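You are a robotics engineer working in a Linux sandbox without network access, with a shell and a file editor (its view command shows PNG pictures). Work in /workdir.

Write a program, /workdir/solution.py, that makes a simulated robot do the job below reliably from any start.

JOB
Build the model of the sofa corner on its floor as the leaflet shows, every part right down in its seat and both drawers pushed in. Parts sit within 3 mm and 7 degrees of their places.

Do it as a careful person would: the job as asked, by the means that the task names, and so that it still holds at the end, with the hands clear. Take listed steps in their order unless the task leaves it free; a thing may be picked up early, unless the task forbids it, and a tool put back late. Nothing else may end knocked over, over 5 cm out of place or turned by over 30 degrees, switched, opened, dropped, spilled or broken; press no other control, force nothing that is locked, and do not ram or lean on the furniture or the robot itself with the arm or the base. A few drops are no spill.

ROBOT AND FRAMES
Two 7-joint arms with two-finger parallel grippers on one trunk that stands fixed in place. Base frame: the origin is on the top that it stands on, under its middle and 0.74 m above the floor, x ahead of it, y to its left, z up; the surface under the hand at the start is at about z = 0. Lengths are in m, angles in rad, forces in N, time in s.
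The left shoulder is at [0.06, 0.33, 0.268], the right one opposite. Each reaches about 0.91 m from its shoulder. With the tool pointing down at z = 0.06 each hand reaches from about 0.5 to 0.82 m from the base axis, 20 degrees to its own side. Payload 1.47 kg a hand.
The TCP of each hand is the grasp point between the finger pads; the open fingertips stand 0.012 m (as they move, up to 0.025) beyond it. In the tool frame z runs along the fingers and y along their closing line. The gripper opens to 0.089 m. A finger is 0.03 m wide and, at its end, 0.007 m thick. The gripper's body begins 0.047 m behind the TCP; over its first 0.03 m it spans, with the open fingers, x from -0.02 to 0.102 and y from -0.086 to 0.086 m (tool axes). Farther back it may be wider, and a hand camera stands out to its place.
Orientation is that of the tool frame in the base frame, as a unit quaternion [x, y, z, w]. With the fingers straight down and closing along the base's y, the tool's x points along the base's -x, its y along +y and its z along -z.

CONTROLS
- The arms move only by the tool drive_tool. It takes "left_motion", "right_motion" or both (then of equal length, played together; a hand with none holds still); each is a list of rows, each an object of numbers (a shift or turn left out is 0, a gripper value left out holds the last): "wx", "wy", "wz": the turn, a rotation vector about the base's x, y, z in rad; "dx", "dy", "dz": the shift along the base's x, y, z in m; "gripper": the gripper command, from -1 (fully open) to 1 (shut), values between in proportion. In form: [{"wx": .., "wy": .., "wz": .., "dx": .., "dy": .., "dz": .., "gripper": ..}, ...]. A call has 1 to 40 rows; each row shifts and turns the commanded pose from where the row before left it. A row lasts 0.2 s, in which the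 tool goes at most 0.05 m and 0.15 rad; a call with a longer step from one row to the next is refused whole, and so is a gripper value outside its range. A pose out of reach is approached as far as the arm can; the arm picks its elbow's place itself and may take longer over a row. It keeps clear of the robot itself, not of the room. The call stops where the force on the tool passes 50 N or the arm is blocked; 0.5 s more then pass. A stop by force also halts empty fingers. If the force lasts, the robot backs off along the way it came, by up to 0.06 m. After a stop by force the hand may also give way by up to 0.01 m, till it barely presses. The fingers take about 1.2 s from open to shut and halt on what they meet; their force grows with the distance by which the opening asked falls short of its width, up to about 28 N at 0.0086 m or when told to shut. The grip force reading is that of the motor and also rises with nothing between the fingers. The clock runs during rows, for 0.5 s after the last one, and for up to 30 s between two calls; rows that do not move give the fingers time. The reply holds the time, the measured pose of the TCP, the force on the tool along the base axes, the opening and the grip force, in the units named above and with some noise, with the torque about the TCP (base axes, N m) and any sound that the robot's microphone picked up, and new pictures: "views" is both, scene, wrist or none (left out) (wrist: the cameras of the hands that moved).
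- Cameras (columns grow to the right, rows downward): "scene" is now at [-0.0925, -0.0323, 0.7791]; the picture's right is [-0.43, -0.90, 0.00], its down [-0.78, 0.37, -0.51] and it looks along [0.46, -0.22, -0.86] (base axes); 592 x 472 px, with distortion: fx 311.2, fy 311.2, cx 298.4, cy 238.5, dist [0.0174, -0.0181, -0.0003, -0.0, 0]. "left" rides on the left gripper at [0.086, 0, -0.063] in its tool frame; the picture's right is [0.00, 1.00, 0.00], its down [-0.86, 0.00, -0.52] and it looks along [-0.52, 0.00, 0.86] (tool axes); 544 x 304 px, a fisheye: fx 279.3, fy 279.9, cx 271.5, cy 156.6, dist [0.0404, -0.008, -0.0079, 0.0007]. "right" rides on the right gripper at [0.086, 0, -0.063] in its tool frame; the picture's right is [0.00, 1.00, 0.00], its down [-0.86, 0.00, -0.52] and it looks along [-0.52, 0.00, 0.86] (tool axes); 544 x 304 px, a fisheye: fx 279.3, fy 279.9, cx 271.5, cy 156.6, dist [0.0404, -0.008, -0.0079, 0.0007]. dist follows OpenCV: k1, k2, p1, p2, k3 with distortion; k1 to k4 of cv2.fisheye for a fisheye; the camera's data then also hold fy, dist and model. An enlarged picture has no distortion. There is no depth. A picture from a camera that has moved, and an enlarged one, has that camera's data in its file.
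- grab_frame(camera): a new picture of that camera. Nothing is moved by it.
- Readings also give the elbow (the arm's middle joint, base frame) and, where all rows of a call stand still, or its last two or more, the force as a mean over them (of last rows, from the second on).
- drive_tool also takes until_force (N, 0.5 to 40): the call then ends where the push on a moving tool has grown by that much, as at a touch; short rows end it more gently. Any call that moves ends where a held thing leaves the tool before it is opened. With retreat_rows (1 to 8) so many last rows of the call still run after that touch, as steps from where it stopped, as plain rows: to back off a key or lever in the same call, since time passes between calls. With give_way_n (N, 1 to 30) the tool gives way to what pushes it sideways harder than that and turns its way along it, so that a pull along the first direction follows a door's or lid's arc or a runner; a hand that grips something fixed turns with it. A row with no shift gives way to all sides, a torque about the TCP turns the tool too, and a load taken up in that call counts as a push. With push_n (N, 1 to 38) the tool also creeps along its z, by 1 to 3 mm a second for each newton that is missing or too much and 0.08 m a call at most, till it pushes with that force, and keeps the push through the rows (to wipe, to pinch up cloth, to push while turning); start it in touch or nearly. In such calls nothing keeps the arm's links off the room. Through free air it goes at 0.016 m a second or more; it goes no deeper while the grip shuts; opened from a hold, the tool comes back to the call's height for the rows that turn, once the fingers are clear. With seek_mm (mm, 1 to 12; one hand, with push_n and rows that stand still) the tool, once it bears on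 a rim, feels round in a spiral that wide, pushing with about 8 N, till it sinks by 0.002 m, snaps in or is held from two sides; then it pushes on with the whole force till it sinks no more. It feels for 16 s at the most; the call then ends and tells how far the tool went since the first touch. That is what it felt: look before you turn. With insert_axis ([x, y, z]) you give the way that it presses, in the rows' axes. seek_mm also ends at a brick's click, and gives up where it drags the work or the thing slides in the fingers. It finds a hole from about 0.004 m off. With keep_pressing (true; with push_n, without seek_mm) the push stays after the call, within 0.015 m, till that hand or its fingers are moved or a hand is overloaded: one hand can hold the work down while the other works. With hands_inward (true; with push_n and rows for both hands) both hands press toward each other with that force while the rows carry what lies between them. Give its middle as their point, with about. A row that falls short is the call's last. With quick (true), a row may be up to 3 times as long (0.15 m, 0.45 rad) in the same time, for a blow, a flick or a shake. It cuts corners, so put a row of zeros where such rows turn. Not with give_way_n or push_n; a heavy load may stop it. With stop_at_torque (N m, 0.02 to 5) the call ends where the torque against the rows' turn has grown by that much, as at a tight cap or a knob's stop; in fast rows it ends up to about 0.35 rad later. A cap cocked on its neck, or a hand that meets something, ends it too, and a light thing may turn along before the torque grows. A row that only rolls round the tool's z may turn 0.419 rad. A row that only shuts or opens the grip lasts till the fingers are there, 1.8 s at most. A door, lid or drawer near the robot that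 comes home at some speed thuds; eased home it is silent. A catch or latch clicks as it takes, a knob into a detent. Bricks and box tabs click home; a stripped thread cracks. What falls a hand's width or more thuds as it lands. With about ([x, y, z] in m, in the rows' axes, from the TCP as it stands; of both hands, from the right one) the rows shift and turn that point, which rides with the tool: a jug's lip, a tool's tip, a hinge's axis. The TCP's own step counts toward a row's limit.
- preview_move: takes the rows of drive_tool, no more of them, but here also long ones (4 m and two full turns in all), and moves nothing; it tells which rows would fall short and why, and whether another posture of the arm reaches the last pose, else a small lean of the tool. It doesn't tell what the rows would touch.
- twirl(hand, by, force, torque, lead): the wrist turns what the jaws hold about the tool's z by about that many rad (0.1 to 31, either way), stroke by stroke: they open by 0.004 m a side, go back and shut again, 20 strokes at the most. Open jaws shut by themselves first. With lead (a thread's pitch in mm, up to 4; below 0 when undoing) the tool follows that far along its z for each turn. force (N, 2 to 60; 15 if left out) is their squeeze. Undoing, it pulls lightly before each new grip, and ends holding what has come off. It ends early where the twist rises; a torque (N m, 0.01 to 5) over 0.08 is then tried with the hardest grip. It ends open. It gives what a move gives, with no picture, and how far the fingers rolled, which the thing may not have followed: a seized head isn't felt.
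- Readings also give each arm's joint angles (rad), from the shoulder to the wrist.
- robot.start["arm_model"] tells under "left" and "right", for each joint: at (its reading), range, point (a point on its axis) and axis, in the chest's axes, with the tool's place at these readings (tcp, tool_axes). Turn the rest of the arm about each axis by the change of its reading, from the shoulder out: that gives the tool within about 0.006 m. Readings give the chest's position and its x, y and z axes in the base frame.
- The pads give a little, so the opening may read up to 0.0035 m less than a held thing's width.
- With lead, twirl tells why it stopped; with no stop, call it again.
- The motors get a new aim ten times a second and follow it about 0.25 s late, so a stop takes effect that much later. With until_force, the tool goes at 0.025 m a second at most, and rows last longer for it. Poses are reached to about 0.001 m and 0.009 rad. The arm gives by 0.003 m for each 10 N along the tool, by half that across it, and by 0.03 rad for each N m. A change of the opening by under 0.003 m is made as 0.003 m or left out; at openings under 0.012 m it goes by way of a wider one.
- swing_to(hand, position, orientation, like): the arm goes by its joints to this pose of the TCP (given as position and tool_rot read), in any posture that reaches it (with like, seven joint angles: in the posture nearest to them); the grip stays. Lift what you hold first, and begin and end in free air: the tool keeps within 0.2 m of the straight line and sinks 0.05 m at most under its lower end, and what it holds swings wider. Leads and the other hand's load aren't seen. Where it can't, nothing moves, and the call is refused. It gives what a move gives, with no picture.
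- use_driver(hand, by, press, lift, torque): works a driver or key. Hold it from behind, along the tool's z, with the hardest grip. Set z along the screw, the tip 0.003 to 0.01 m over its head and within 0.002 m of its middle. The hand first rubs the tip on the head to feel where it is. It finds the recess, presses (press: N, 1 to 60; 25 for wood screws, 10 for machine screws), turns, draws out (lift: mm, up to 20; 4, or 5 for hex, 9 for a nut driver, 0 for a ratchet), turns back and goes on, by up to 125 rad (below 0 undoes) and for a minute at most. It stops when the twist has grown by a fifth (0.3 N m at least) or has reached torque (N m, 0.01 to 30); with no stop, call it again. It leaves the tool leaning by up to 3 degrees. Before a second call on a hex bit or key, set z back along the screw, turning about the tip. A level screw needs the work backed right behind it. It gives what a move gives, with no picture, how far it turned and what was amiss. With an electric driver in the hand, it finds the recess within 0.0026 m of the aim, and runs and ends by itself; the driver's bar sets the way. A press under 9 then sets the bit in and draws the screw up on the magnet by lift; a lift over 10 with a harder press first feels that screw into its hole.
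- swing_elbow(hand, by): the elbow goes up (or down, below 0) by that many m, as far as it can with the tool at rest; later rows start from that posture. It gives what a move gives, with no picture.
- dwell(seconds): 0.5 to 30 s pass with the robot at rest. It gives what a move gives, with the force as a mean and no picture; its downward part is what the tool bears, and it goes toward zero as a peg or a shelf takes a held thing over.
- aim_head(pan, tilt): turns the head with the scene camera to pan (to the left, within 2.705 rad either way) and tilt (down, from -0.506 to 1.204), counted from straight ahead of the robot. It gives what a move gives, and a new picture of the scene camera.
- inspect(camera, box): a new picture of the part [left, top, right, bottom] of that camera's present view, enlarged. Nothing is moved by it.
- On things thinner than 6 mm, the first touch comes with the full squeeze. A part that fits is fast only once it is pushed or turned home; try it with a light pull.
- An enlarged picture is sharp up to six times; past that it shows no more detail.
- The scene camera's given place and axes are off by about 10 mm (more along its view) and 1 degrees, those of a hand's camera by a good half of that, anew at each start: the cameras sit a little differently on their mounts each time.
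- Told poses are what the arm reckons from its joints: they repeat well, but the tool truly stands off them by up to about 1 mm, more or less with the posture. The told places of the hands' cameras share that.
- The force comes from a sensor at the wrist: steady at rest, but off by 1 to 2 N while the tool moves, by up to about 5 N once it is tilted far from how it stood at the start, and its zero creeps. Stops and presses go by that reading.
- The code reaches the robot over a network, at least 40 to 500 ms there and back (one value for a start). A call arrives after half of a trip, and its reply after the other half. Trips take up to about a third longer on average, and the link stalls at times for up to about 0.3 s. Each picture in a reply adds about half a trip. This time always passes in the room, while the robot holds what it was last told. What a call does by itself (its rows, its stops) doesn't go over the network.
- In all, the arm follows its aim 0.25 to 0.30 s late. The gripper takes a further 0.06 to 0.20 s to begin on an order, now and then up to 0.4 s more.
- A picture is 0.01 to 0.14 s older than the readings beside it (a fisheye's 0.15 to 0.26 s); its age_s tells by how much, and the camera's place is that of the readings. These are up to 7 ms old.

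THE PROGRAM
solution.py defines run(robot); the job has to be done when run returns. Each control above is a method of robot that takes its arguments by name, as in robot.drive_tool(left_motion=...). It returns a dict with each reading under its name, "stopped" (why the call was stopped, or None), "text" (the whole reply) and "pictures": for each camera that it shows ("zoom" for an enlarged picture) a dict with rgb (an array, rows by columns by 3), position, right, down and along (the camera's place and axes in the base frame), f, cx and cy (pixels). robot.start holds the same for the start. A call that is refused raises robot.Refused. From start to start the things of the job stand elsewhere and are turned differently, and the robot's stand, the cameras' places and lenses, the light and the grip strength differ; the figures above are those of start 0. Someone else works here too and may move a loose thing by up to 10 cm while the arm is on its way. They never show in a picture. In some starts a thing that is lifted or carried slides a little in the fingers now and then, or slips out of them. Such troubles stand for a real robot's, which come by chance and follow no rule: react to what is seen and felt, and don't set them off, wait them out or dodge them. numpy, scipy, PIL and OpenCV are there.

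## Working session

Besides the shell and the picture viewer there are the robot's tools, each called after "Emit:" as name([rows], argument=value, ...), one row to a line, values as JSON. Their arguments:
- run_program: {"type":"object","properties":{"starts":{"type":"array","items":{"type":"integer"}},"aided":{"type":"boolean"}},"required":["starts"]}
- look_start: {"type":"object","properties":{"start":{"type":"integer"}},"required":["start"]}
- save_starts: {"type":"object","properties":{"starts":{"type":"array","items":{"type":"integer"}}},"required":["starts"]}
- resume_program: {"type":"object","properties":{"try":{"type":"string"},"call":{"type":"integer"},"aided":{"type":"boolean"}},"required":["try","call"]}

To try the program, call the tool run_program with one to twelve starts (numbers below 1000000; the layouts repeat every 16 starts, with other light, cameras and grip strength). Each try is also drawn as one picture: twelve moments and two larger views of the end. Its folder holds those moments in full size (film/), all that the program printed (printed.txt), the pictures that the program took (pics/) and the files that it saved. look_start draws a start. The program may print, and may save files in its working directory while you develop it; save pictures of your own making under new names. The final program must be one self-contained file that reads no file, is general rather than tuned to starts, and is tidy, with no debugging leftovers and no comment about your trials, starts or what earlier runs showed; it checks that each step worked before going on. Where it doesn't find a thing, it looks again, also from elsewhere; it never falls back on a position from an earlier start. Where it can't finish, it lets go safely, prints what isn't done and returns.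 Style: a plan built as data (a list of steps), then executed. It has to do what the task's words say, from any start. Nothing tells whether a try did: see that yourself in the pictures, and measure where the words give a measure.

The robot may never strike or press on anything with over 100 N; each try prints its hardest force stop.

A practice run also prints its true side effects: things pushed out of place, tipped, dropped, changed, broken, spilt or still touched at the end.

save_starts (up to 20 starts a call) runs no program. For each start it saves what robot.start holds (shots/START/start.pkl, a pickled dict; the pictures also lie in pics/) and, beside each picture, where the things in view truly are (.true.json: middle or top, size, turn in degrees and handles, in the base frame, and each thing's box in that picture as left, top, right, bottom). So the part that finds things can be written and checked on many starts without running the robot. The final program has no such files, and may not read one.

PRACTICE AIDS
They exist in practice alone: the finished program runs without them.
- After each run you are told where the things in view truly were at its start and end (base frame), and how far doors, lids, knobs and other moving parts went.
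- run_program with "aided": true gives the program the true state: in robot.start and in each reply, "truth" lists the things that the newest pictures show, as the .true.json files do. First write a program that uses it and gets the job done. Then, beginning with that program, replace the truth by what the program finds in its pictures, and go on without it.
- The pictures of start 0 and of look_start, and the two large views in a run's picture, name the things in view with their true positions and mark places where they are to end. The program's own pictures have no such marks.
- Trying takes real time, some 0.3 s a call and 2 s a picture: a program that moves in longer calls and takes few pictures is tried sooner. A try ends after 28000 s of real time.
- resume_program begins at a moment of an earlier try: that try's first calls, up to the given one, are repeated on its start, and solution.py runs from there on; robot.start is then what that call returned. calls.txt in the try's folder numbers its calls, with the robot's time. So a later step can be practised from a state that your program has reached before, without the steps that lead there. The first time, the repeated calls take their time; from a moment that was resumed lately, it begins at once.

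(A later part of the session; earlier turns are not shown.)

Emit:
run_program(starts=[70,71,72,73,74,75,76,77,78,79,80,81])

```text
start 70: the program ran to its end; ended at 1146 s after 711 calls; force stops 0; side effects: none; picture: runs/051_start70/film.png
truly, at the start (base frame, m): model sofa leg middle [0.27, 0.158, 0.02], turned 45.0 degrees; model sofa leg middle [0.145, -0.235, 0.02], turned -125.0 degrees; model sofa leg middle [0.138, 0.037, 0.02], turned -139.0 degrees; model sofa leg middle [0.355, 0.197, 0.02], turned 74.0 degrees; model sofa base middle [0.31, 0.043, 0.012], turned -85.0 degrees; model seat pad middle [0.561, 0.126, 0.007], turned -34.0 degrees; model armrest middle [0.233, 0.24, 0.016], turned 50.0 degrees; model seat pad middle [0.505, 0.038, 0.007], turned -162.0 degrees; model armrest middle [0.321, 0.209, 0.016], turned -2.0 degrees; model sofa back middle [0.408, 0.074, 0.025], turned -104.0 degrees; model table trestle middle [0.13, -0.41, 0.025], turned -76.0 degrees; model table trestle middle [0.225, -0.524, 0.025], turned -85.0 degrees; model table top middle [0.355, -0.512, 0.005], turned -113.0 degrees; model lamp stand middle [0.115, -0.524, 0.056], turned -11.0 degrees; model lampshade middle [0.159, -0.694, 0.014], turned 142.0 degrees; model sideboard middle [0.271, -0.658, 0.039], turned -80.0 degrees
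truly, at the end (base frame, m): model sofa leg middle [0.324, -0.286, 0.039], turned -15.0 degrees; model sofa leg middle [0.358, -0.286, 0.039], turned 29.0 degrees; model sofa base middle [0.34, -0.22, 0.064], turned -90.0 degrees; model seat pad middle [0.332, -0.187, 0.075], turned -90.0 degrees; model armrest middle [0.332, -0.144, 0.084], turned 90.0 degrees; model seat pad middle [0.333, -0.252, 0.075], turned 90.0 degrees; model armrest middle [0.333, -0.295, 0.084], turned -90.0 degrees; model sofa back middle [0.362, -0.22, 0.093], turned -90.0 degrees; model table trestle middle [0.246, -0.251, 0.045], turned 90.0 degrees; model table trestle middle [0.246, -0.187, 0.045], turned -90.0 degrees; model table top middle [0.246, -0.219, 0.067], turned -90.0 degrees; model lamp stand middle [0.362, -0.1, 0.076], turned 98.0 degrees; model lampshade middle [0.362, -0.1, 0.134], turned -113.0 degrees; model sideboard middle [0.367, -0.371, 0.059], turned -90.0 degrees; model drawer middle [0.357, -0.395, 0.076], turned -90.0 degrees; model drawer middle [0.358, -0.347, 0.076], turned -90.0 degrees
On the way with the sideboard: the right arm was stopped: stopped in row 10 (right hand): the held thing left the tool; the commanded pose is now the measured one.
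sideboard: the sideboard slipped out of the fingers.
On the way with the drawer: the right arm was stopped: stopped in row 9 (right hand): the held thing left the tool; the commanded pose is now the measured one.
right drawer: the drawer slipped out of the fingers.
The model is built.

start 71: the program ran to its end; ended at 1067 s after 662 calls; force stops 0; side effects: none; picture: runs/051_start71/film.png
truly, at the start (base frame, m): model sofa leg middle [0.132, 0.116, 0.02], turned -154.0 degrees; model sofa leg middle [0.066, 0.191, 0.02], turned -37.0 degrees; model sofa leg middle [0.361, 0.408, 0.02], turned 96.0 degrees; model sofa leg middle [0.291, 0.448, 0.02], turned -87.0 degrees; model sofa base middle [0.312, 0.247, 0.012], turned -105.0 degrees; model seat pad middle [0.472, 0.45, 0.007], turned -102.0 degrees; model armrest middle [0.23, 0.389, 0.016], turned 135.0 degrees; model seat pad middle [0.464, 0.115, 0.007], turned 88.0 degrees; model armrest middle [0.361, 0.475, 0.016], turned 30.0 degrees; model sofa back middle [0.541, 0.295, 0.025], turned -142.0 degrees; model table trestle middle [0.128, -0.142, 0.025], turned -92.0 degrees; model table trestle middle [0.185, -0.335, 0.025], turned -69.0 degrees; model table top middle [0.307, -0.302, 0.005], turned -83.0 degrees; model lamp stand middle [0.1, -0.427, 0.056], turned -54.0 degrees; model lampshade middle [0.254, -0.481, 0.014], turned -132.0 degrees; model sideboard middle [0.394, -0.325, 0.039], turned -100.0 degrees
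truly, at the end (base frame, m): model sofa leg middle [0.358, -0.086, 0.039], turned 160.0 degrees; model sofa leg middle [0.358, 0.046, 0.039], turned -19.0 degrees; model sofa leg middle [0.323, 0.046, 0.039], turned 66.0 degrees; model sofa leg middle [0.324, -0.086, 0.039], turned -161.0 degrees; model sofa base middle [0.34, -0.021, 0.064], turned -90.0 degrees; model seat pad middle [0.332, -0.054, 0.075], turned 90.0 degrees; model armrest middle [0.332, 0.055, 0.084], turned 90.0 degrees; model seat pad middle [0.332, 0.012, 0.075], turned 90.0 degrees; model armrest middle [0.332, -0.097, 0.084], turned -90.0 degrees; model sofa back middle [0.361, -0.021, 0.093], turned -90.0 degrees; model table trestle middle [0.246, -0.052, 0.045], turned -90.0 degrees; model table trestle middle [0.246, 0.012, 0.045], turned 90.0 degrees; model table top middle [0.246, -0.021, 0.067], turned -90.0 degrees; model lamp stand middle [0.362, 0.1, 0.076], turned 146.0 degrees; model lampshade middle [0.362, 0.1, 0.134], turned -43.0 degrees; model sideboard middle [0.367, -0.172, 0.059], turned -90.0 degrees
On the way with the drawer: the right arm was stopped: stopped in row 9 (right hand): the held thing left the tool; the commanded pose is now the measured one.
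left drawer: the drawer slipped out of the fingers.
The model is built.

start 72: the program ran to its end; ended at 1170 s after 710 calls; force stops 0; side effects: none; picture: runs/051_start72/film.png
truly, at the start (base frame, m): model sofa leg middle [0.17, 0.207, 0.02], turned 166.0 degrees; model sofa leg middle [0.496, -0.056, 0.02], turned 74.0 degrees; model sofa leg middle [0.165, -0.001, 0.02], turned 58.0 degrees; model sofa leg middle [0.336, -0.034, 0.02], turned 161.0 degrees; model sofa base middle [0.32, 0.089, 0.012], turned 66.0 degrees; model seat pad middle [0.459, 0.136, 0.007], turned 93.0 degrees; model armrest middle [0.16, 0.116, 0.016], turned -22.0 degrees; model seat pad middle [0.477, -0.152, 0.007], turned 1.0 degrees; model armrest middle [0.456, 0.219, 0.016], turned 19.0 degrees; model sofa back middle [0.567, 0.027, 0.025], turned -74.0 degrees; model table trestle middle [0.235, -0.47, 0.025], turned -77.0 degrees; model table trestle middle [0.159, -0.467, 0.025], turned -54.0 degrees; model table top middle [0.379, -0.538, 0.005], turned -90.0 degrees; model lamp stand middle [0.291, -0.567, 0.056], turned -53.0 degrees; model lampshade middle [0.214, -0.618, 0.014], turned 13.0 degrees; model sideboard middle [0.114, -0.592, 0.039], turned -100.0 degrees
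truly, at the end (base frame, m): model sofa leg middle [0.357, -0.154, 0.039], turned 122.0 degrees; model sofa leg middle [0.324, -0.154, 0.039], turned 59.0 degrees; model sofa leg middle [0.358, -0.286, 0.039], turned -2.0 degrees; model sofa leg middle [0.323, -0.286, 0.039], turned 130.0 degrees; model sofa base middle [0.34, -0.219, 0.064], turned -90.0 degrees; model seat pad middle [0.332, -0.252, 0.075], turned 90.0 degrees; model armrest middle [0.333, -0.144, 0.084], turned -90.0 degrees; model seat pad middle [0.332, -0.187, 0.075], turned -90.0 degrees; model armrest middle [0.332, -0.295, 0.084], turned 90.0 degrees; model sofa back middle [0.362, -0.219, 0.093], turned -90.0 degrees; model table trestle middle [0.246, -0.188, 0.045], turned -90.0 degrees; model table trestle middle [0.246, -0.252, 0.045], turned 90.0 degrees; model table top middle [0.246, -0.219, 0.067], turned -90.0 degrees; model lamp stand middle [0.363, -0.101, 0.076], turned 37.0 degrees; model lampshade middle [0.362, -0.101, 0.134], turned 118.0 degrees; model sideboard middle [0.366, -0.372, 0.059], turned -90.0 degrees
left trestle: the trestle is not clearly seen in its seat.
The model is built.

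start 73: the program ran to its end; ended at 1645 s after 951 calls; force stops 0; side effects: none; picture: runs/051_start73/film.png
truly, at the start (base frame, m): model sofa leg middle [0.036, -0.118, 0.02], turned -170.0 degrees; model sofa leg middle [0.328, 0.267, 0.02], turned 59.0 degrees; model sofa leg middle [0.42, 0.169, 0.02], turned -47.0 degrees; model sofa leg middle [0.562, -0.009, 0.02], turned 165.0 degrees; model sofa base middle [0.308, 0.044, 0.012], turned -94.0 degrees; model seat pad middle [0.391, 0.004, 0.007], turned -101.0 degrees; model armrest middle [0.561, 0.049, 0.016], turned -137.0 degrees; model seat pad middle [0.438, 0.246, 0.007], turned -152.0 degrees; model armrest middle [0.391, 0.09, 0.016], turned 70.0 degrees; model sofa back middle [0.469, 0.037, 0.025], turned -89.0 degrees; model table trestle middle [0.28, -0.456, 0.025], turned -95.0 degrees; model table trestle middle [0.259, -0.531, 0.025], turned -80.0 degrees; model table top middle [0.072, -0.54, 0.005], turned -60.0 degrees; model lamp stand middle [0.245, -0.687, 0.056], turned 173.0 degrees; model lampshade middle [0.213, -0.583, 0.014], turned -74.0 degrees; model sideboard middle [0.39, -0.513, 0.039], turned -90.0 degrees
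truly, at the end (base frame, m): model sofa leg middle [0.358, -0.286, 0.039], turned 44.0 degrees; model sofa leg middle [0.358, -0.154, 0.039], turned -75.0 degrees; model sofa leg middle [0.324, -0.154, 0.039], turned 45.0 degrees; model sofa base middle [0.342, -0.219, 0.064], turned -90.0 degrees; model seat pad middle [0.334, -0.186, 0.075], turned -90.0 degrees; model armrest middle [0.334, -0.295, 0.084], turned -90.0 degrees; model seat pad middle [0.334, -0.252, 0.075], turned -90.0 degrees; model armrest middle [0.334, -0.144, 0.084], turned 90.0 degrees; model sofa back middle [0.363, -0.218, 0.093], turned -90.0 degrees; model table trestle middle [0.246, -0.188, 0.045], turned -90.0 degrees; model table trestle middle [0.246, -0.252, 0.045], turned -90.0 degrees; model table top middle [0.246, -0.22, 0.067], turned 90.0 degrees; model lamp stand middle [0.363, -0.1, 0.076], turned -114.0 degrees; model lampshade middle [0.363, -0.099, 0.134], turned 14.0 degrees; model sideboard middle [0.366, -0.372, 0.059], turned -90.0 degrees; model drawer middle [0.358, -0.348, 0.076], turned -90.0 degrees
right armrest: the armrest is not clearly seen in its seat.
left trestle: the trestle is not clearly seen in its seat.
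right trestle: the trestle has shifted in the fingers.
right trestle: the trestle may have toppled.
sideboard: the sideboard is not clearly seen in its seat.
The model is built.

start 74: the program ran to its end; ended at 1745 s after 902 calls; force stops 0; side effects: none; picture: runs/051_start74/film.png
truly, at the start (base frame, m): model sofa leg middle [0.063, -0.155, 0.02], turned 144.0 degrees; model sofa leg middle [0.151, -0.295, 0.006], turned 125.0 degrees; model sofa leg middle [0.421, 0.041, 0.02], turned 147.0 degrees; model sofa leg middle [0.108, 0.111, 0.02], turned 60.0 degrees; model sofa base middle [0.34, 0.08, 0.012], turned -92.0 degrees; model seat pad middle [0.445, 0.187, 0.007], turned -106.0 degrees; model armrest middle [0.347, 0.23, 0.016], turned 27.0 degrees; model seat pad middle [0.475, -0.251, 0.007], turned -67.0 degrees; model armrest middle [0.171, 0.205, 0.016], turned 137.0 degrees; model sofa back middle [0.479, 0.024, 0.025], turned 80.0 degrees; model table trestle middle [0.115, -0.404, 0.025], turned -94.0 degrees; model table trestle middle [0.194, -0.55, 0.025], turned -78.0 degrees; model table top middle [0.297, -0.508, 0.005], turned -97.0 degrees; model lamp stand middle [0.409, -0.779, 0.056], turned 57.0 degrees; model sideboard middle [0.1, -0.571, 0.039], turned 70.0 degrees; model drawer middle [0.295, -0.66, 0.01], turned -57.0 degrees
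truly, at the end (base frame, m): model sofa leg middle [0.358, -0.154, 0.039], turned -112.0 degrees; model sofa leg middle [0.323, -0.286, 0.039], turned 91.0 degrees; model sofa leg middle [0.323, -0.154, 0.039], turned 130.0 degrees; model sofa leg middle [0.358, -0.286, 0.039], turned -14.0 degrees; model sofa base middle [0.341, -0.221, 0.064], turned -90.0 degrees; model seat pad middle [0.332, -0.188, 0.075], turned -90.0 degrees; model armrest middle [0.333, -0.145, 0.084], turned 90.0 degrees; model seat pad middle [0.333, -0.253, 0.075], turned -90.0 degrees; model armrest middle [0.333, -0.295, 0.084], turned 90.0 degrees; model sofa back middle [0.362, -0.221, 0.093], turned -90.0 degrees; model table trestle middle [0.155, -0.377, 0.006], turned 138.0 degrees; model table trestle middle [0.246, -0.188, 0.045], turned 90.0 degrees; model table top middle [0.297, -0.508, 0.005], turned -97.0 degrees; model lamp stand middle [0.409, -0.779, 0.056], turned 57.0 degrees; model lampshade middle [0.141, -0.706, 0.014], turned 153.0 degrees; model sideboard middle [0.1, -0.571, 0.039], turned 70.0 degrees
front right leg: the leg can't be taken as it was seen.
front right leg: the leg may have toppled.
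On the way with the trestle: the right arm was stopped: stopped in row 5 (right hand): the held thing left the tool; the commanded pose is now the measured one.
right trestle: the trestle slipped out of the fingers.
right trestle: the right hand can't reach the trestle that way.
right trestle: the right hand can't reach the trestle that way.
right trestle: the right hand can't reach the trestle that way.
right trestle: the right hand can't reach the trestle that way.
right trestle: the right hand can't reach the trestle that way.
right trestle: the trestle can't be taken as it was seen.
right trestle: the right hand can't reach the trestle that way.
right trestle: the right hand can't reach the trestle that way.
right trestle: the right hand can't reach the trestle that way.
right trestle: the right hand can't reach the trestle that way.
right trestle: the right hand can't reach the trestle that way.
right trestle: the trestle can't be taken as it was seen.
right trestle: the right hand can't reach the trestle that way.
right trestle: the right hand can't reach the trestle that way.
right trestle: the right hand can't reach the trestle that way.
right trestle: the right hand can't reach the trestle that way.
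right trestle: the right hand can't reach the trestle that way.
right trestle: the trestle can't be taken as it was seen.
Stopped: the right trestle could not be put in its seat.
Not done: right trestle, table top, lamp stand, lampshade, sideboard, vase, left drawer, right drawer, window.

start 75: the program ran to its end; ended at 1589 s after 948 calls; force stops 0; side effects: none; picture: runs/051_start75/film.png
truly, at the start (base frame, m): model sofa leg middle [0.149, 0.073, 0.02], turned -95.0 degrees; model sofa leg middle [0.399, 0.268, 0.02], turned -59.0 degrees; model sofa leg middle [0.089, -0.163, 0.02], turned 75.0 degrees; model sofa leg middle [0.135, -0.174, 0.02], turned 61.0 degrees; model sofa base middle [0.301, 0.052, 0.012], turned -89.0 degrees; model seat pad middle [0.393, 0.106, 0.007], turned 15.0 degrees; model armrest middle [0.605, 0.047, 0.016], turned 159.0 degrees; model seat pad middle [0.471, -0.25, 0.007], turned -85.0 degrees; model armrest middle [0.473, 0.085, 0.016], turned 88.0 degrees; model sofa back middle [0.487, -0.057, 0.025], turned -86.0 degrees; model table trestle middle [0.257, -0.489, 0.025], turned -95.0 degrees; model table trestle middle [0.106, -0.436, 0.025], turned -68.0 degrees; model table top middle [0.373, -0.521, 0.005], turned -73.0 degrees; model lamp stand middle [0.263, -0.711, 0.056], turned 64.0 degrees; model lampshade middle [0.48, -0.397, 0.014], turned -74.0 degrees; model sideboard middle [0.099, -0.567, 0.039], turned 165.0 degrees
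truly, at the end (base frame, m): model sofa leg middle [0.324, -0.286, 0.039], turned -61.0 degrees; model sofa leg middle [0.324, -0.154, 0.039], turned -89.0 degrees; model sofa leg middle [0.358, -0.286, 0.039], turned 76.0 degrees; model sofa leg middle [0.358, -0.154, 0.039], turned 76.0 degrees; model sofa base middle [0.34, -0.221, 0.064], turned -90.0 degrees; model seat pad middle [0.333, -0.254, 0.075], turned -90.0 degrees; model armrest middle [0.332, -0.296, 0.084], turned -90.0 degrees; model seat pad middle [0.333, -0.188, 0.075], turned -90.0 degrees; model armrest middle [0.333, -0.146, 0.084], turned 90.0 degrees; model sofa back middle [0.362, -0.221, 0.093], turned -90.0 degrees; model table trestle middle [0.247, -0.188, 0.045], turned -90.0 degrees; model table trestle middle [0.246, -0.251, 0.045], turned 90.0 degrees; model table top middle [0.247, -0.219, 0.067], turned 90.0 degrees; model lamp stand middle [0.362, -0.099, 0.076], turned 153.0 degrees; model lampshade middle [0.363, -0.099, 0.134], turned -13.0 degrees; model sideboard middle [0.366, -0.372, 0.059], turned -90.0 degrees
front right leg: the leg has shifted in the fingers.
front right leg: the leg may have toppled.
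right seat pad: the pad could not be gripped.
left trestle: the trestle is not clearly seen in its seat.
right trestle: the trestle needs another grasp.
right trestle: the trestle is not where it was seen.
lamp stand: the lamp stand is not clearly seen in its seat.
The model is built.

start 76: the program ran to its end; ended at 1439 s after 751 calls; force stops 0; side effects: none; picture: runs/051_start76/film.png
truly, at the start (base frame, m): model sofa leg middle [0.091, 0.124, 0.02], turned -144.0 degrees; model sofa leg middle [0.249, 0.25, 0.02], turned 66.0 degrees; model sofa leg middle [0.205, 0.425, 0.02], turned 124.0 degrees; model sofa leg middle [0.423, 0.26, 0.02], turned -93.0 degrees; model sofa base middle [0.3, 0.295, 0.012], turned -90.0 degrees; model seat pad middle [0.492, 0.049, 0.007], turned 80.0 degrees; model armrest middle [0.47, 0.519, 0.016], turned 81.0 degrees; model seat pad middle [0.435, 0.411, 0.007], turned 84.0 degrees; model armrest middle [0.37, 0.291, 0.016], turned 144.0 degrees; model sofa back middle [0.564, 0.327, 0.025], turned -87.0 degrees; model table trestle middle [0.339, -0.204, 0.025], turned -87.0 degrees; model table trestle middle [0.227, -0.272, 0.025], turned -67.0 degrees; model table top middle [0.554, -0.483, 0.005], turned 85.0 degrees; model lamp stand middle [0.157, -0.271, 0.056], turned 123.0 degrees; model lampshade middle [0.387, -0.545, 0.014], turned 26.0 degrees; model sideboard middle [0.126, -0.119, 0.039], turned -135.0 degrees
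truly, at the end (base frame, m): model sofa leg middle [0.358, 0.096, 0.039], turned 164.0 degrees; model sofa leg middle [0.324, -0.036, 0.039], turned 37.0 degrees; model sofa leg middle [0.358, -0.036, 0.039], turned 49.0 degrees; model sofa leg middle [0.323, 0.096, 0.039], turned -109.0 degrees; model sofa base middle [0.341, 0.029, 0.064], turned -90.0 degrees; model seat pad middle [0.333, 0.062, 0.075], turned 90.0 degrees; model armrest middle [0.333, -0.046, 0.084], turned 90.0 degrees; model seat pad middle [0.333, -0.003, 0.075], turned 90.0 degrees; model armrest middle [0.333, 0.104, 0.084], turned 90.0 degrees; model sofa back middle [0.362, 0.029, 0.093], turned -90.0 degrees; model table trestle middle [0.246, 0.062, 0.045], turned -90.0 degrees; model table trestle middle [0.246, -0.002, 0.045], turned -90.0 degrees; model table top middle [0.247, 0.031, 0.067], turned 90.0 degrees; model lamp stand middle [0.363, 0.151, 0.076], turned -113.0 degrees; model lampshade middle [0.363, 0.15, 0.134], turned 125.0 degrees; model sideboard middle [0.367, -0.122, 0.059], turned -90.0 degrees
On the way with the back: the left arm was stopped: stopped in row 5 (left hand): the held thing left the tool; the commanded pose is now the measured one.
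sofa back: the back slipped out of the fingers.
left trestle: the trestle is not clearly seen in its seat.
The model is built.

start 77: the program ran to its end; ended at 1397 s after 717 calls; force stops 0; side effects: none; picture: runs/051_start77/film.png
truly, at the start (base frame, m): model sofa leg middle [0.169, 0.246, 0.02], turned -1.0 degrees; model sofa leg middle [0.128, -0.073, 0.02], turned -149.0 degrees; model sofa leg middle [0.495, 0.206, 0.02], turned -6.0 degrees; model sofa leg middle [0.125, 0.243, 0.02], turned 15.0 degrees; model sofa base middle [0.298, 0.151, 0.012], turned -87.0 degrees; model seat pad middle [0.384, 0.115, 0.007], turned -89.0 degrees; model armrest middle [0.032, 0.19, 0.016], turned -77.0 degrees; model seat pad middle [0.431, 0.406, 0.007], turned 78.0 degrees; model armrest middle [0.511, 0.097, 0.016], turned 77.0 degrees; model sofa back middle [0.447, 0.17, 0.025], turned -96.0 degrees; model table trestle middle [0.325, -0.379, 0.025], turned -68.0 degrees; model table trestle middle [0.215, -0.424, 0.025], turned -98.0 degrees; model table top middle [0.111, -0.168, 0.005], turned 177.0 degrees; model lamp stand middle [0.591, -0.51, 0.056], turned 115.0 degrees; model lampshade middle [0.531, -0.482, 0.014], turned -154.0 degrees; model sideboard middle [0.16, -0.562, 0.039], turned 94.0 degrees
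truly, at the end (base frame, m): model sofa leg middle [0.358, -0.186, 0.039], turned -61.0 degrees; model sofa leg middle [0.324, -0.054, 0.039], turned 166.0 degrees; model sofa leg middle [0.324, -0.186, 0.039], turned -5.0 degrees; model sofa leg middle [0.358, -0.054, 0.039], turned -30.0 degrees; model sofa base middle [0.341, -0.12, 0.064], turned -90.0 degrees; model seat pad middle [0.333, -0.088, 0.075], turned 90.0 degrees; model armrest middle [0.334, -0.195, 0.084], turned -90.0 degrees; model seat pad middle [0.333, -0.153, 0.075], turned 90.0 degrees; model armrest middle [0.333, -0.045, 0.084], turned 90.0 degrees; model sofa back middle [0.363, -0.121, 0.093], turned -90.0 degrees; model table trestle middle [0.246, -0.088, 0.045], turned 90.0 degrees; model table trestle middle [0.246, -0.152, 0.045], turned 90.0 degrees; model table top middle [0.247, -0.121, 0.067], turned -90.0 degrees; model lamp stand middle [0.362, 0.0, 0.076], turned -155.0 degrees; model lampshade middle [0.363, 0.001, 0.134], turned -94.0 degrees; model sideboard middle [0.367, -0.272, 0.059], turned -90.0 degrees
right armrest: the armrest is not clearly seen in its seat.
The model is built.

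start 78: the program ran to its end; ended at 1316 s after 798 calls; force stops 0; side effects: none; picture: runs/051_start78/film.png
truly, at the start (base frame, m): model sofa leg middle [0.478, -0.164, 0.02], turned -134.0 degrees; model sofa leg middle [0.24, 0.171, 0.02], turned -30.0 degrees; model sofa leg middle [0.016, -0.125, 0.02], turned -117.0 degrees; model sofa leg middle [0.117, 0.175, 0.02], turned -114.0 degrees; model sofa base middle [0.319, 0.091, 0.012], turned 95.0 degrees; model seat pad middle [0.164, 0.239, 0.007], turned -59.0 degrees; model armrest middle [0.386, 0.189, 0.016], turned 178.0 degrees; model seat pad middle [0.108, 0.075, 0.007], turned 175.0 degrees; model armrest middle [0.481, -0.099, 0.016], turned -157.0 degrees; model sofa back middle [0.465, 0.111, 0.025], turned 5.0 degrees; model table trestle middle [0.151, -0.412, 0.025], turned -103.0 degrees; model table trestle middle [0.31, -0.543, 0.025], turned -91.0 degrees; model table top middle [0.121, -0.626, 0.005], turned -47.0 degrees; model lamp stand middle [0.38, -0.482, 0.056], turned -46.0 degrees; model lampshade middle [0.288, -0.783, 0.014], turned -41.0 degrees; model sideboard middle [0.335, -0.593, 0.039], turned -6.0 degrees
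truly, at the end (base frame, m): model sofa leg middle [0.324, -0.285, 0.039], turned -163.0 degrees; model sofa leg middle [0.323, -0.154, 0.039], turned -75.0 degrees; model sofa base middle [0.341, -0.219, 0.064], turned -90.0 degrees; model seat pad middle [0.333, -0.253, 0.075], turned -90.0 degrees; model armrest middle [0.333, -0.295, 0.084], turned 90.0 degrees; model seat pad middle [0.333, -0.187, 0.075], turned 90.0 degrees; model armrest middle [0.332, -0.144, 0.084], turned -90.0 degrees; model sofa back middle [0.362, -0.219, 0.093], turned -90.0 degrees; model table trestle middle [0.246, -0.252, 0.045], turned 90.0 degrees; model table trestle middle [0.246, -0.188, 0.045], turned -90.0 degrees; model table top middle [0.246, -0.22, 0.067], turned 90.0 degrees; model lamp stand middle [0.362, -0.1, 0.076], turned 90.0 degrees; model lampshade middle [0.363, -0.1, 0.134], turned 33.0 degrees; model sideboard middle [0.366, -0.372, 0.059], turned -90.0 degrees; model drawer middle [0.357, -0.348, 0.076], turned -89.0 degrees; model drawer middle [0.359, -0.396, 0.076], turned -90.0 degrees
right seat pad: the pad has been moved.
On the way with the lamp stand: the right arm was stopped: stopped in row 5 (right hand): the held thing left the tool; the commanded pose is now the measured one.
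lamp stand: the lamp stand slipped out of the fingers.
right drawer: the drawer may have toppled.
The model is built.

start 79: the program ran to its end; ended at 1297 s after 840 calls; force stops 0; side effects: none; picture: runs/051_start79/film.png
truly, at the start (base frame, m): model sofa leg middle [0.096, -0.07, 0.02], turned -23.0 degrees; model sofa leg middle [0.073, 0.064, 0.02], turned 39.0 degrees; model sofa leg middle [0.111, 0.014, 0.02], turned 48.0 degrees; model sofa leg middle [0.143, -0.091, 0.02], turned -84.0 degrees; model sofa base middle [0.07, 0.16, 0.012], turned 166.0 degrees; model seat pad middle [0.217, 0.293, 0.007], turned 132.0 degrees; model armrest middle [0.376, 0.25, 0.016], turned -141.0 degrees; model seat pad middle [0.312, 0.115, 0.007], turned 49.0 degrees; model armrest middle [0.342, 0.348, 0.016], turned -40.0 degrees; model sofa back middle [0.538, 0.201, 0.025], turned 7.0 degrees; model table trestle middle [0.306, -0.387, 0.025], turned -76.0 degrees; model table trestle middle [0.195, -0.445, 0.025], turned -78.0 degrees; model table top middle [0.124, -0.196, 0.005], turned -117.0 degrees; model lamp stand middle [0.545, -0.616, 0.056], turned 179.0 degrees; model lampshade middle [0.395, -0.622, 0.014], turned -44.0 degrees; model sideboard middle [0.476, -0.266, 0.039], turned -101.0 degrees
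truly, at the end (base frame, m): model sofa base middle [0.341, -0.121, 0.064], turned -90.0 degrees; model seat pad middle [0.333, -0.154, 0.075], turned 90.0 degrees; model armrest middle [0.334, -0.045, 0.084], turned -90.0 degrees; model seat pad middle [0.333, -0.087, 0.075], turned 90.0 degrees; model armrest middle [0.333, -0.195, 0.084], turned -90.0 degrees; model sofa back middle [0.363, -0.121, 0.093], turned -90.0 degrees; model table trestle middle [0.246, -0.088, 0.045], turned -90.0 degrees; model table trestle middle [0.246, -0.152, 0.045], turned 90.0 degrees; model table top middle [0.246, -0.119, 0.067], turned -90.0 degrees; model lamp stand middle [0.362, 0.001, 0.076], turned -106.0 degrees; model lampshade middle [0.362, 0.001, 0.134], turned 46.0 degrees; model sideboard middle [0.367, -0.272, 0.059], turned -90.0 degrees; model drawer middle [0.359, -0.248, 0.076], turned -90.0 degrees; model drawer middle [0.358, -0.295, 0.076], turned -91.0 degrees; model vase middle [0.367, -0.297, 0.11], turned -169.0 degrees; model window middle [0.406, -0.12, 0.09], turned -90.0 degrees
right seat pad: the pad is not where it was seen.
right seat pad: the pad has shifted in the fingers.
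right seat pad: the pad may have toppled.
right seat pad: the pad has been moved.
The model is built.

start 80: the program ran to its end; ended at 1183 s after 697 calls; force stops 0; side effects: none; picture: runs/051_start80/film.png
truly, at the start (base frame, m): model sofa leg middle [0.103, -0.178, 0.02], turned -41.0 degrees; model sofa leg middle [0.363, -0.011, 0.02], turned -155.0 degrees; model sofa leg middle [0.365, 0.296, 0.02], turned -65.0 degrees; model sofa leg middle [0.581, 0.06, 0.02], turned -95.0 degrees; model sofa base middle [0.294, 0.036, 0.012], turned -88.0 degrees; model seat pad middle [0.435, 0.094, 0.007], turned -94.0 degrees; model armrest middle [0.161, 0.176, 0.016], turned -69.0 degrees; model seat pad middle [0.44, 0.01, 0.007], turned -35.0 degrees; model armrest middle [0.265, 0.18, 0.016], turned -81.0 degrees; model sofa back middle [0.452, -0.23, 0.025], turned -90.0 degrees; model table trestle middle [0.134, -0.47, 0.025], turned -86.0 degrees; model table trestle middle [0.209, -0.496, 0.025], turned -58.0 degrees; model table top middle [0.13, -0.715, 0.005], turned -74.0 degrees; model lamp stand middle [0.374, -0.65, 0.056], turned 41.0 degrees; model lampshade middle [0.143, -0.549, 0.014], turned 105.0 degrees; model sideboard middle [0.328, -0.55, 0.039], turned 128.0 degrees
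truly, at the end (base frame, m): model sofa leg middle [0.358, -0.154, 0.039], turned -27.0 degrees; model sofa leg middle [0.358, -0.285, 0.039], turned 175.0 degrees; model sofa leg middle [0.324, -0.285, 0.039], turned -79.0 degrees; model sofa leg middle [0.323, -0.154, 0.039], turned -155.0 degrees; model sofa base middle [0.341, -0.219, 0.064], turned -90.0 degrees; model seat pad middle [0.333, -0.253, 0.075], turned -90.0 degrees; model armrest middle [0.333, -0.144, 0.084], turned -90.0 degrees; model seat pad middle [0.333, -0.187, 0.075], turned -90.0 degrees; model armrest middle [0.332, -0.294, 0.084], turned -90.0 degrees; model sofa back middle [0.363, -0.22, 0.093], turned -90.0 degrees; model table trestle middle [0.246, -0.252, 0.045], turned 90.0 degrees; model table trestle middle [0.247, -0.188, 0.045], turned 90.0 degrees; model table top middle [0.247, -0.22, 0.067], turned 90.0 degrees; model lamp stand middle [0.362, -0.101, 0.076], turned 131.0 degrees; model lampshade middle [0.362, -0.1, 0.134], turned -150.0 degrees; model sideboard middle [0.366, -0.372, 0.059], turned -90.0 degrees
right armrest: the armrest has been moved.
The model is built.

start 81: the program ran to its end; ended at 1150 s after 731 calls; force stops 0; side effects: none; picture: runs/051_start81/film.png
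truly, at the start (base frame, m): model sofa leg middle [0.365, 0.152, 0.02], turned 170.0 degrees; model sofa leg middle [0.13, -0.056, 0.02], turned -151.0 degrees; model sofa leg middle [0.468, -0.131, 0.02], turned 126.0 degrees; model sofa leg middle [0.136, -0.169, 0.02], turned 99.0 degrees; model sofa base middle [0.295, 0.036, 0.012], turned -87.0 degrees; model seat pad middle [0.093, 0.2, 0.007], turned 69.0 degrees; model armrest middle [0.106, 0.047, 0.016], turned -70.0 degrees; model seat pad middle [0.375, 0.001, 0.007], turned -104.0 degrees; model armrest middle [0.165, 0.129, 0.016], turned -11.0 degrees; model sofa back middle [0.328, 0.291, 0.025], turned -14.0 degrees; model table trestle middle [0.149, -0.384, 0.025], turned -95.0 degrees; model table trestle middle [0.173, -0.517, 0.025], turned -103.0 degrees; model table top middle [0.301, -0.503, 0.005], turned 94.0 degrees; model sideboard middle [0.387, -0.513, 0.039], turned -97.0 degrees; model drawer middle [0.31, -0.637, 0.01], turned -143.0 degrees; model drawer middle [0.393, -0.672, 0.01], turned -175.0 degrees
truly, at the end (base frame, m): model sofa leg middle [0.323, -0.154, 0.039], turned 138.0 degrees; model sofa leg middle [0.358, -0.286, 0.039], turned 164.0 degrees; model sofa leg middle [0.324, -0.286, 0.039], turned 81.0 degrees; model sofa leg middle [0.358, -0.154, 0.039], turned 114.0 degrees; model sofa base middle [0.34, -0.22, 0.064], turned -90.0 degrees; model seat pad middle [0.332, -0.187, 0.075], turned 90.0 degrees; model armrest middle [0.332, -0.296, 0.084], turned 90.0 degrees; model seat pad middle [0.332, -0.253, 0.075], turned -90.0 degrees; model armrest middle [0.332, -0.144, 0.084], turned -90.0 degrees; model sofa back middle [0.361, -0.22, 0.093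], turned -90.0 degrees; model table trestle middle [0.246, -0.252, 0.045], turned -90.0 degrees; model table trestle middle [0.246, -0.188, 0.045], turned 90.0 degrees; model table top middle [0.245, -0.22, 0.067], turned 90.0 degrees; model lamp stand middle [0.363, -0.1, 0.076], turned 52.0 degrees; model lampshade middle [0.363, -0.1, 0.134], turned 28.0 degrees; model sideboard middle [0.366, -0.372, 0.059], turned -90.0 degrees
right seat pad: the pad could not be gripped.
The model is built.
```

```bash
cd /workdir; python -c "
from PIL import Image
im=Image.open('runs/051_start70/film.png'); print(im.size)"; ls runs/051_start70/film; ls runs/051_start70/pics | tail -6; ls runs/051_start70 | head; cat dev/mont.py; cat dev/x7.py
```

```text
(1280, 1000)
00_0s.png
01_40s.png
02_89s.png
03_113s.png
04_167s.png
05_263s.png
06_407s.png
07_561s.png
08_702s.png
09_826s.png
10_1017s.png
11_1146s.png
749_zoom.json
749_zoom.png
755_zoom.json
755_zoom.png
761_zoom.json
761_zoom.png
calls.txt
film
film.png
pics
printed.txt
solution.py
import sys,cv2,numpy as np
# usage: mont.py out cols scale [rot] files...
out,cols,sc=sys.argv[1],int(sys.argv[2]),float(sys.argv[3]); fs=sys.argv[4:]
rot=False
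if fs[0]=='rot': rot=True; fs=fs[1:]
ims=[cv2.imread(f) for f in fs]
if rot: ims=[i[::-1,::-1].copy() for i in ims]
H=max(i.shape[0] for i in ims); W=max(i.shape[1] for i in ims)
rows=-(-len(ims)//cols); M=np.zeros((rows*H,cols*W,3),np.uint8)
for k,i in enumerate(ims):
    cv2.putText(i,fs[k].split('/')[-1][:-4],(3,14),0,0.45,(0,0,255),1)
    M[k//cols*H:k//cols*H+i.shape[0],k%cols*W:k%cols*W+i.shape[1]]=i
if sc!=1: M=cv2.resize(M,None,fx=sc,fy=sc,interpolation=cv2.INTER_AREA if sc<1 else cv2.INTER_CUBIC)
cv2.imwrite(out,M)
import pickle,time,base64,zlib
LOG=[]
np.set_printoptions(precision=2,suppress=True,linewidth=170)
OUT=open('log.txt','w')
def say(*a):
    OUT.write(' '.join(f'{x:.2f}' if isinstance(x,float) else str(x) for x in a)+'\n'); OUT.flush()
SHOTS=[0]; TRUTH=[None]; BUILDER=[None]
def show(tag,view,things):
    im=view.rgb[...,::-1].copy()
    for t in things:
        e=Edges(view,t.kind.shape,inv(view.T)@t.pose,0.001)
        for p,k in zip(e.pixels,e.kind): cv2.circle(im,tuple(map(int,np.round(p))),1,[(0,0,255),(255,0,0),(0,255,0)][k],-1)
    SHOTS[0]+=1; name=f's{SHOTS[0]:03d}_{tag}_{things[0].kind.name.replace(" ","") if things else ""}'
    cv2.imwrite(name+'.jpg',im[::-1,::-1])
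    pickle.dump(dict(view=dict({n:x for n,x in view.__dict__.items() if n not in('cover','_smooth')},cover=[([s.corners for s in sh.solids],P) for sh,P in view.cover]),
        things=[(t.kind.name,t.pose) for t in things],room=[(t.kind.name,t.pose) for t in ROOM[0].things],state=state_of(BUILDER[0])),open(name+'.pkl','wb'))
ROOM=[None]
T0=time.time()
def clock(): return round(time.time()-T0)
def describe(c):
    def tilt(T): return np.copysign(np.arccos(np.clip(-T[2,2],-1,1)),T[2,0])/DEG
    return f'{c.arm.name[0].upper()} {c.thing.kind.name} from {(c.thing.middle*1e3).round()} w{c.width*1e3:.0f} t{tilt(c.grasp):.0f}/{tilt(c.landing@c.hold):.0f} m{(c.opening-c.width)*500:.0f}/{(c.release-c.width)*500:.0f} h{(apply(c.hold,(0,0,fingertip(c.width)))*1e3).round().astype(int).tolist()} so{norm(c.standoff)*1e3:.0f}'
def finish(b):
    fl=b.room.floor
    b.rig.turn_head(float(np.arctan2(fl.middle[1],0.45)),HEAD_TILT); v=b.rig.picture(fl.middle+0.03*UP,4)
    cv2.imwrite('final.jpg',v.rgb[...,::-1])
    pickle.dump([(t.kind.name,t.pose,t.seated) for t in b.room.things],open('room.pkl','wb'))
    say('floor pose',fl.pose[:3,3]*1e3,yaw_of(fl.pose)/DEG); print(clock(),'s')
def state_of(b):
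    R=b.room
    return dict(things=[(t.kind.name,t.pose,t.seated,t.doubt,t.fallen) for t in R.things],fixtures=R.fixtures,bounds=R.bounds,wall=R.wall,sides=R.sides,
        done={n:R.things.index(t) for n,t in b.done.items() if t in R.things},lost=[R.things.index(t) for t in R.sought if t in R.things],
        arms=[(a.fix,a.table_tint,a.offsets[:40],a.mount,a.parked) for a in b.rig.arms],centres=[a.centres for a in b.rig.arms],head=(b.rig.head_fix,b.rig.table_tint),time=b.rig.reading['time_s'],truth=TRUTH[0],arm_model=b.rig.robot.start['arm_model'])
def restore(b,s):
    kinds={k.name:k for k in list(globals().values()) if isinstance(k,Kind)}; R=b.room
    R.things[:]=[Thing(kinds[k],*more) for k,*more in s['things']]
    R.fixtures,R.bounds,R.wall,R.sides=s['fixtures'],s['bounds'],s['wall'],s['sides']
    b.done={n:R.things[i] for n,i in s['done'].items()}; R.sought=[R.things[i] for i in s['lost']]
    for a,x in zip(b.rig.arms,s['arms']): a.fix,a.table_tint,a.offsets,a.mount,a.parked=x
    b.rig.head_fix,b.rig.table_tint=s['head']
    for a,x in zip(b.rig.arms,s.get('centres',())): a.centres=x
def mark(b,step):
    BUILDER[0]=b; t=b.rig.reading['time_s']
    say('==',step.name,'t',t,clock())
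    if b.worker.carry is None: pickle.dump(state_of(b),open(f'state_{t:.1f}.pkl','wb'))
_call=Rig.call
def call(self,control,**a):
    r=_call(self,control,**a)
    if r.get('truth'): TRUTH[0]=r['truth']
    return r
Rig.call=call
_ready=Builder.get_ready
def get_ready(self):
    BUILDER[0]=self
    if 'STATE' in globals(): restore(self,pickle.loads(zlib.decompress(base64.b64decode(STATE))))
    else: _ready(self)
Builder.get_ready=get_ready
class Proxy:
    def __init__(s,robot):
        s.r=robot; s.start=dict(robot.start); s.start['arm_model']=pickle.loads(zlib.decompress(base64.b64decode(STATE)))['arm_model']
        s.start['pictures']={c:robot.grab_frame(camera=c)['pictures'][c] for c in ('scene','left','right')}
        s.start.update({k:v for k,v in robot.dwell(seconds=0.5).items() if k!='pictures'})
    def __getattr__(s,n): return getattr(s.r,n)
_init=Builder.__init__
Builder.__init__=lambda self,robot:_init(self,Proxy(robot) if 'STATE' in globals() else robot)
```

View /workdir/runs/051_start74/film.png

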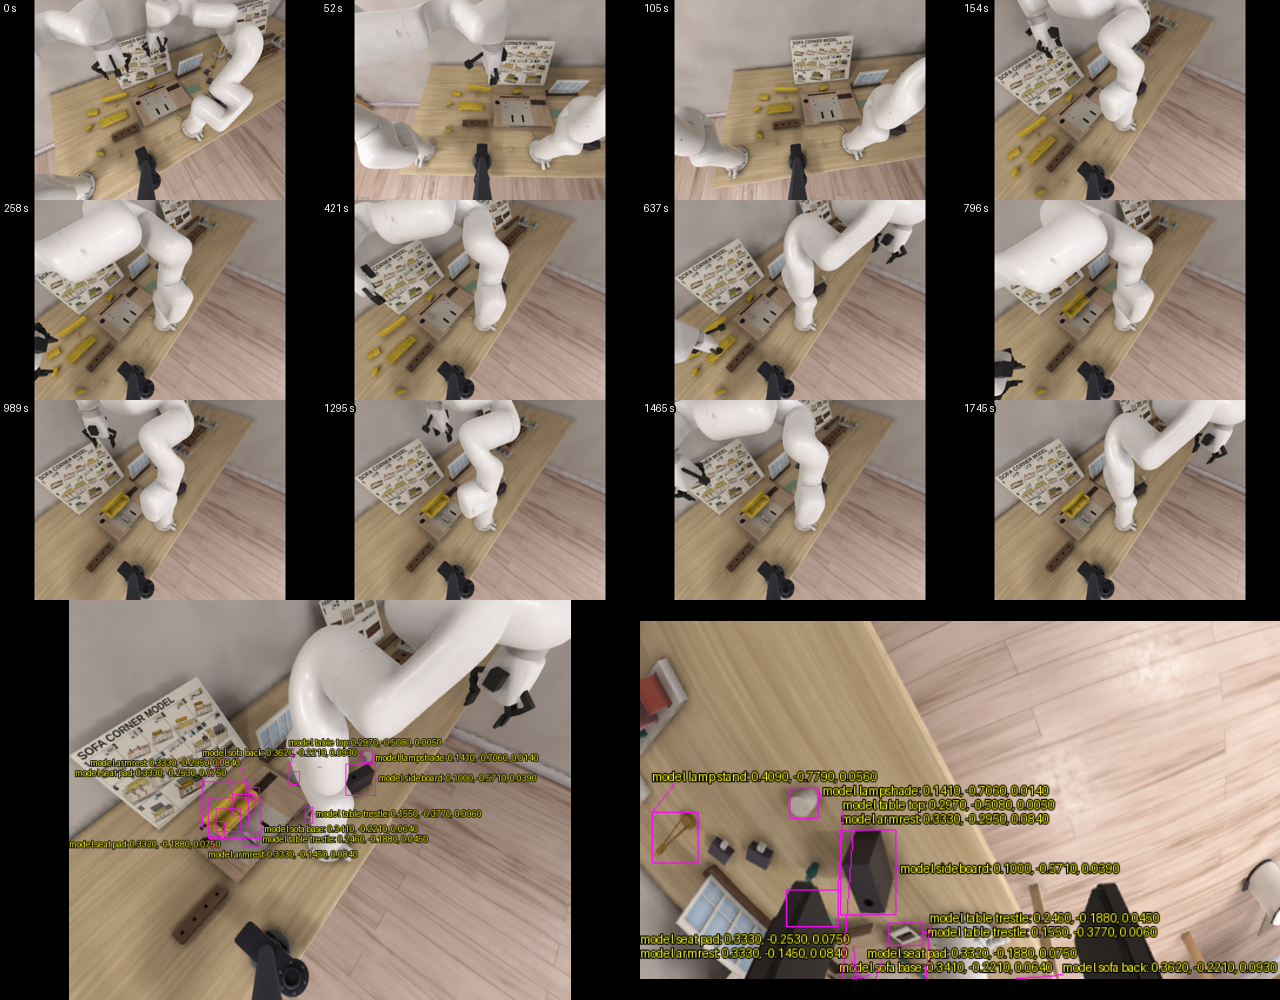

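```bash
cd /workdir; wc -l runs/051_start74/calls.txt; tail -150 runs/051_start74/calls.txt | cut -c1-150 | awk '{print}' | head -90
```

```text
902 runs/051_start74/calls.txt
753 1375.6 s inspect
754 1375.7 s inspect
755 1377.8 s aim_head
756 1378.0 s inspect
757 1378.1 s inspect
758 1378.2 s inspect
759 1378.3 s inspect
760 1383.1 s swing_to
761 1383.2 s preview_move
762 1384.5 s drive_tool
763 1384.5 s inspect
764 1387.1 s swing_to
765 1387.2 s preview_move
766 1389.7 s drive_tool
767 1389.7 s inspect
768 1391.6 s swing_to
769 1391.7 s preview_move
770 1393.3 s drive_tool
771 1393.4 s inspect
772 1395.2 s swing_to
773 1395.4 s preview_move
774 1397.0 s drive_tool
775 1397.1 s inspect
776 1400.5 s swing_to
777 1402.9 s swing_to
778 1403.0 s preview_move
779 1405.0 s drive_tool
780 1405.1 s inspect
781 1407.7 s swing_to
782 1407.9 s preview_move
783 1409.5 s drive_tool
784 1409.6 s inspect
785 1411.4 s swing_to
786 1411.5 s preview_move
787 1413.9 s drive_tool
788 1414.0 s inspect
789 1415.9 s swing_to
790 1416.0 s preview_move
791 1417.2 s drive_tool
792 1417.4 s inspect
793 1419.2 s swing_to
794 1419.3 s preview_move
795 1420.9 s drive_tool
796 1421.0 s inspect
797 1422.8 s swing_to
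798 1423.0 s preview_move
799 1424.6 s drive_tool
800 1424.7 s inspect
801 1426.5 s swing_to
802 1426.6 s preview_move
803 1428.2 s drive_tool
804 1428.3 s inspect
805 1430.1 s swing_to
806 1430.3 s preview_move
807 1431.9 s drive_tool
808 1432.0 s inspect
809 1464.7 s swing_to
810 1464.9 s preview_move
811 1473.5 s drive_tool
812 1476.7 s drive_tool
813 1476.8 s inspect
814 1477.1 s preview_move
815 1485.8 s drive_tool
816 1489.0 s drive_tool
817 1494.0 s swing_to
818 1494.2 s preview_move
819 1496.6 s drive_tool
820 1496.7 s inspect
821 1496.9 s preview_move
822 1498.1 s drive_tool
823 1501.0 s swing_to
824 1501.1 s preview_move
825 1503.5 s drive_tool
826 1503.6 s inspect
827 1503.9 s preview_move
828 1505.1 s drive_tool
829 1508.2 s swing_to
830 1508.3 s preview_move
831 1517.0 s drive_tool
832 1520.2 s drive_tool
833 1520.3 s inspect
834 1520.6 s preview_move
835 1529.3 s drive_tool
836 1532.5 s drive_tool
837 1537.4 s swing_to
838 1537.6 s preview_move
839 1540.2 s drive_tool
840 1540.2 s inspect
841 1540.7 s preview_move
842 1543.3 s drive_tool
```

```bash
cd /workdir; cat src/b_space.py | sed -n 75,177p; cat dev/w1.py | head -40
```

```text
    """How far the fingertips stand beyond the TCP."""
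    return np.sqrt(0.0575 ** 2 - (gap / 2 - 0.008) ** 2) - 0.0326


def finger_ranges(gap):
    inner, tip = gap / 2 / MM, fingertip(gap) / MM
    return [((-x, x), sorted((side * y0, side * y1)), z) for side in (-1, 1) for x, y0, y1, z in (
        (16, inner, inner + 7, (tip - 38, tip)),
        (8, inner + 7, inner + 14, (tip - 38, tip - 10)),
        (16, inner, inner + 28, (-55, tip - 36)))]


def hand_blocks(gap):
    """Fingers, knuckles, body and camera in the tool frame."""
    return np.array([block(*ranges) for ranges in finger_ranges(gap)] + [
        block((-9, 9), span(0.78 * gap / MM + 105), (-105, fingertip(gap) / MM - 55), 8),
        block((-21, 30), (-50.5, 50.5), (-105, -46.5), 6),
        block((-40, 40), (-55, 55), (-160, -75), 25),
        block((-62, -30), (-25, 25), (-115, -72), 5),
        capsule((0.03, 0, -0.13), (0.08, 0, -0.075), 0.01),
        block((66, 106), (-21, 21), (-84, -43), 4)])


class Chain:
    """The joints of one arm. All methods take many postures at once."""

    def __init__(self, model, chest):
        self.zero = np.array(model["at"])
        self.low, self.high = np.array(model["range"]).T
        self.high[3] += 0.05        # the robot folds a little farther by swinging its elbow aside
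        self.points = apply(chest, model["point"])
        self.axes = unit(np.array(model["axis"]) @ chest[:3, :3].T)
        self.tool = chest @ frame(model["tcp"], Rotation.from_matrix(np.array(model["tool_axes"]).T).as_matrix())
        self.cross = np.cross(np.eye(3), self.axes[:, None])
        self.foot = self.points[0] * (1, 1, 0)
        self.column = capsule(self.foot, self.points[0], 0.063)
        self.sense = np.sign(self.axes[0, 2])

    def forward(self, q):
        """Tool frames, and the joints' points and axes."""
        q = np.atleast_2d(q) - self.zero
        turns = (np.eye(3) + np.sin(q)[..., None, None] * self.cross
                 + (1 - np.cos(q))[..., None, None] * (self.cross @ self.cross))
        T = np.tile(np.eye(4), (len(q), 1, 1))
        points, axes = np.empty((2, len(q), 7, 3))
        for i in range(7):
            points[:, i] = T[:, :3, :3] @ self.points[i] + T[:, :3, 3]
            axes[:, i] = T[:, :3, :3] @ self.axes[i]
            T[:, :3, :3] = T[:, :3, :3] @ turns[:, i]
            T[:, :3, 3] = points[:, i] - T[:, :3, :3] @ self.points[i]
        return T @ self.tool, points, axes

    def solve(self, goals, q, rounds):
        """Postures for these tool frames, reached from q by the least motion, and what they miss by."""
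        for _ in range(rounds):
            T, points, axes = self.forward(q)
            turn = Rotation.from_matrix(goals[:, :3, :3] @ T[:, :3, :3].transpose(0, 2, 1)).as_rotvec()
            miss = np.c_[goals[:, :3, 3] - T[:, :3, 3], 0.25 * turn]
            rates = np.concatenate([np.cross(axes, T[:, None, :3, 3] - points), 0.25 * axes], 2)
            step = (rates @ np.linalg.solve(rates.transpose(0, 2, 1) @ rates + 2e-4 * np.eye(6), miss[..., None]))[..., 0]
            q = q + step / np.maximum(1, np.abs(step).max(1, keepdims=True) / 0.5)
        return q, norm(miss, axis=1)

    def follow(self, paths, q):
        """The postures along paths of tool frames, and the most that each path is missed by."""
        q = np.broadcast_to(q, (len(paths), 7))
        postures, worst = [], np.zeros(len(paths))
        for goals in paths.transpose(1, 0, 2, 3):
            q, miss = self.solve(goals, q, 3)
            postures.append(q)
            worst = np.maximum(worst, miss)
        return np.stack(postures, 1), worst

    def leeway(self, q):
        return np.minimum(q - self.low, self.high - q).min(-1)

    def poised(self, bearing, roll=0.0):
        """The posture with the elbow up and the tool high and pointing down, toward this bearing."""
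        return np.stack(np.broadcast_arrays(self.sense * bearing, -0.1, 0.0, 1.85, 0.0, 1.39, roll), -1)

    def above(self, tools):
        """The poised posture with the bearing and the yaw of a tool frame, or of each of many."""
        where = tools[..., :3, 3] - self.foot
        bearing = np.arctan2(where[..., 1], where[..., 0])
        yaw = np.arctan2(tools[..., 1, 0] + tools[..., 0, 1], tools[..., 0, 0] - tools[..., 1, 1])
        bearing = np.clip(bearing, -1.5, 1.5)
        return self.poised(bearing, np.clip(self.sense * wrap(bearing - yaw), -2.9, 2.9))

    def links(self, q):
        """Blocks of the column and upper arm (four), and of the elbow, forearm and wrist."""
        T, points, axes = self.forward(q)
        shoulder, bend, elbow, wrist, roll = points[:, [0, 2, 3, 4, 6]].transpose(1, 0, 2)
        forearm = wrist + 0.2 * axes[:, 4] * np.sign(dot(axes[:, 4], elbow - wrist))[:, None]
        motor, crank = shoulder + self.sense * 0.08 * axes[:, 1], elbow - self.sense * 0.08 * axes[:, 3]
        return np.stack([capsule(self.foot, shoulder, 0.055),
                         capsule(motor, motor + 0.12 * unit(bend - shoulder), 0.055),
                         capsule(shoulder, motor, 0.055),
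                         capsule(shoulder, bend, 0.052),
                         capsule(elbow, crank, 0.054),
                         capsule(crank, forearm + 0.7 * (crank - elbow), 0.048),
                         capsule(forearm, wrist, 0.052),
                         capsule(wrist - 0.04 * axes[:, 5], wrist + 0.04 * axes[:, 5], 0.05),
                         capsule(roll - 0.11 * T[:, :3, 2], roll, 0.045)], 1)
import re,sys,glob,numpy as np
for f in sorted(glob.glob(f'runs/{sys.argv[1]}_start*/log.txt')):
    out=[]; n=0
    for l in open(f):
        if l.startswith('axes'):
            n+=1
            if n>1: break
            ax=l.strip()
        if l.startswith('try'):
            g=[np.array(x.split(),float) for x in re.findall(r'\[([^\]]*)\]',l)]; short=float(re.search(r'short (\S+)',l).group(1))
            out.append((g[1][0],g[2][0],short,max(abs(g[1][1]),abs(g[1][3])),g[4][1]))
    print(f.split('/')[1],ax,' '.join(f'{a:+.1f}/{b:+.1f}:{s:.0f}' for a,b,s,c,t in sorted(out)))
```

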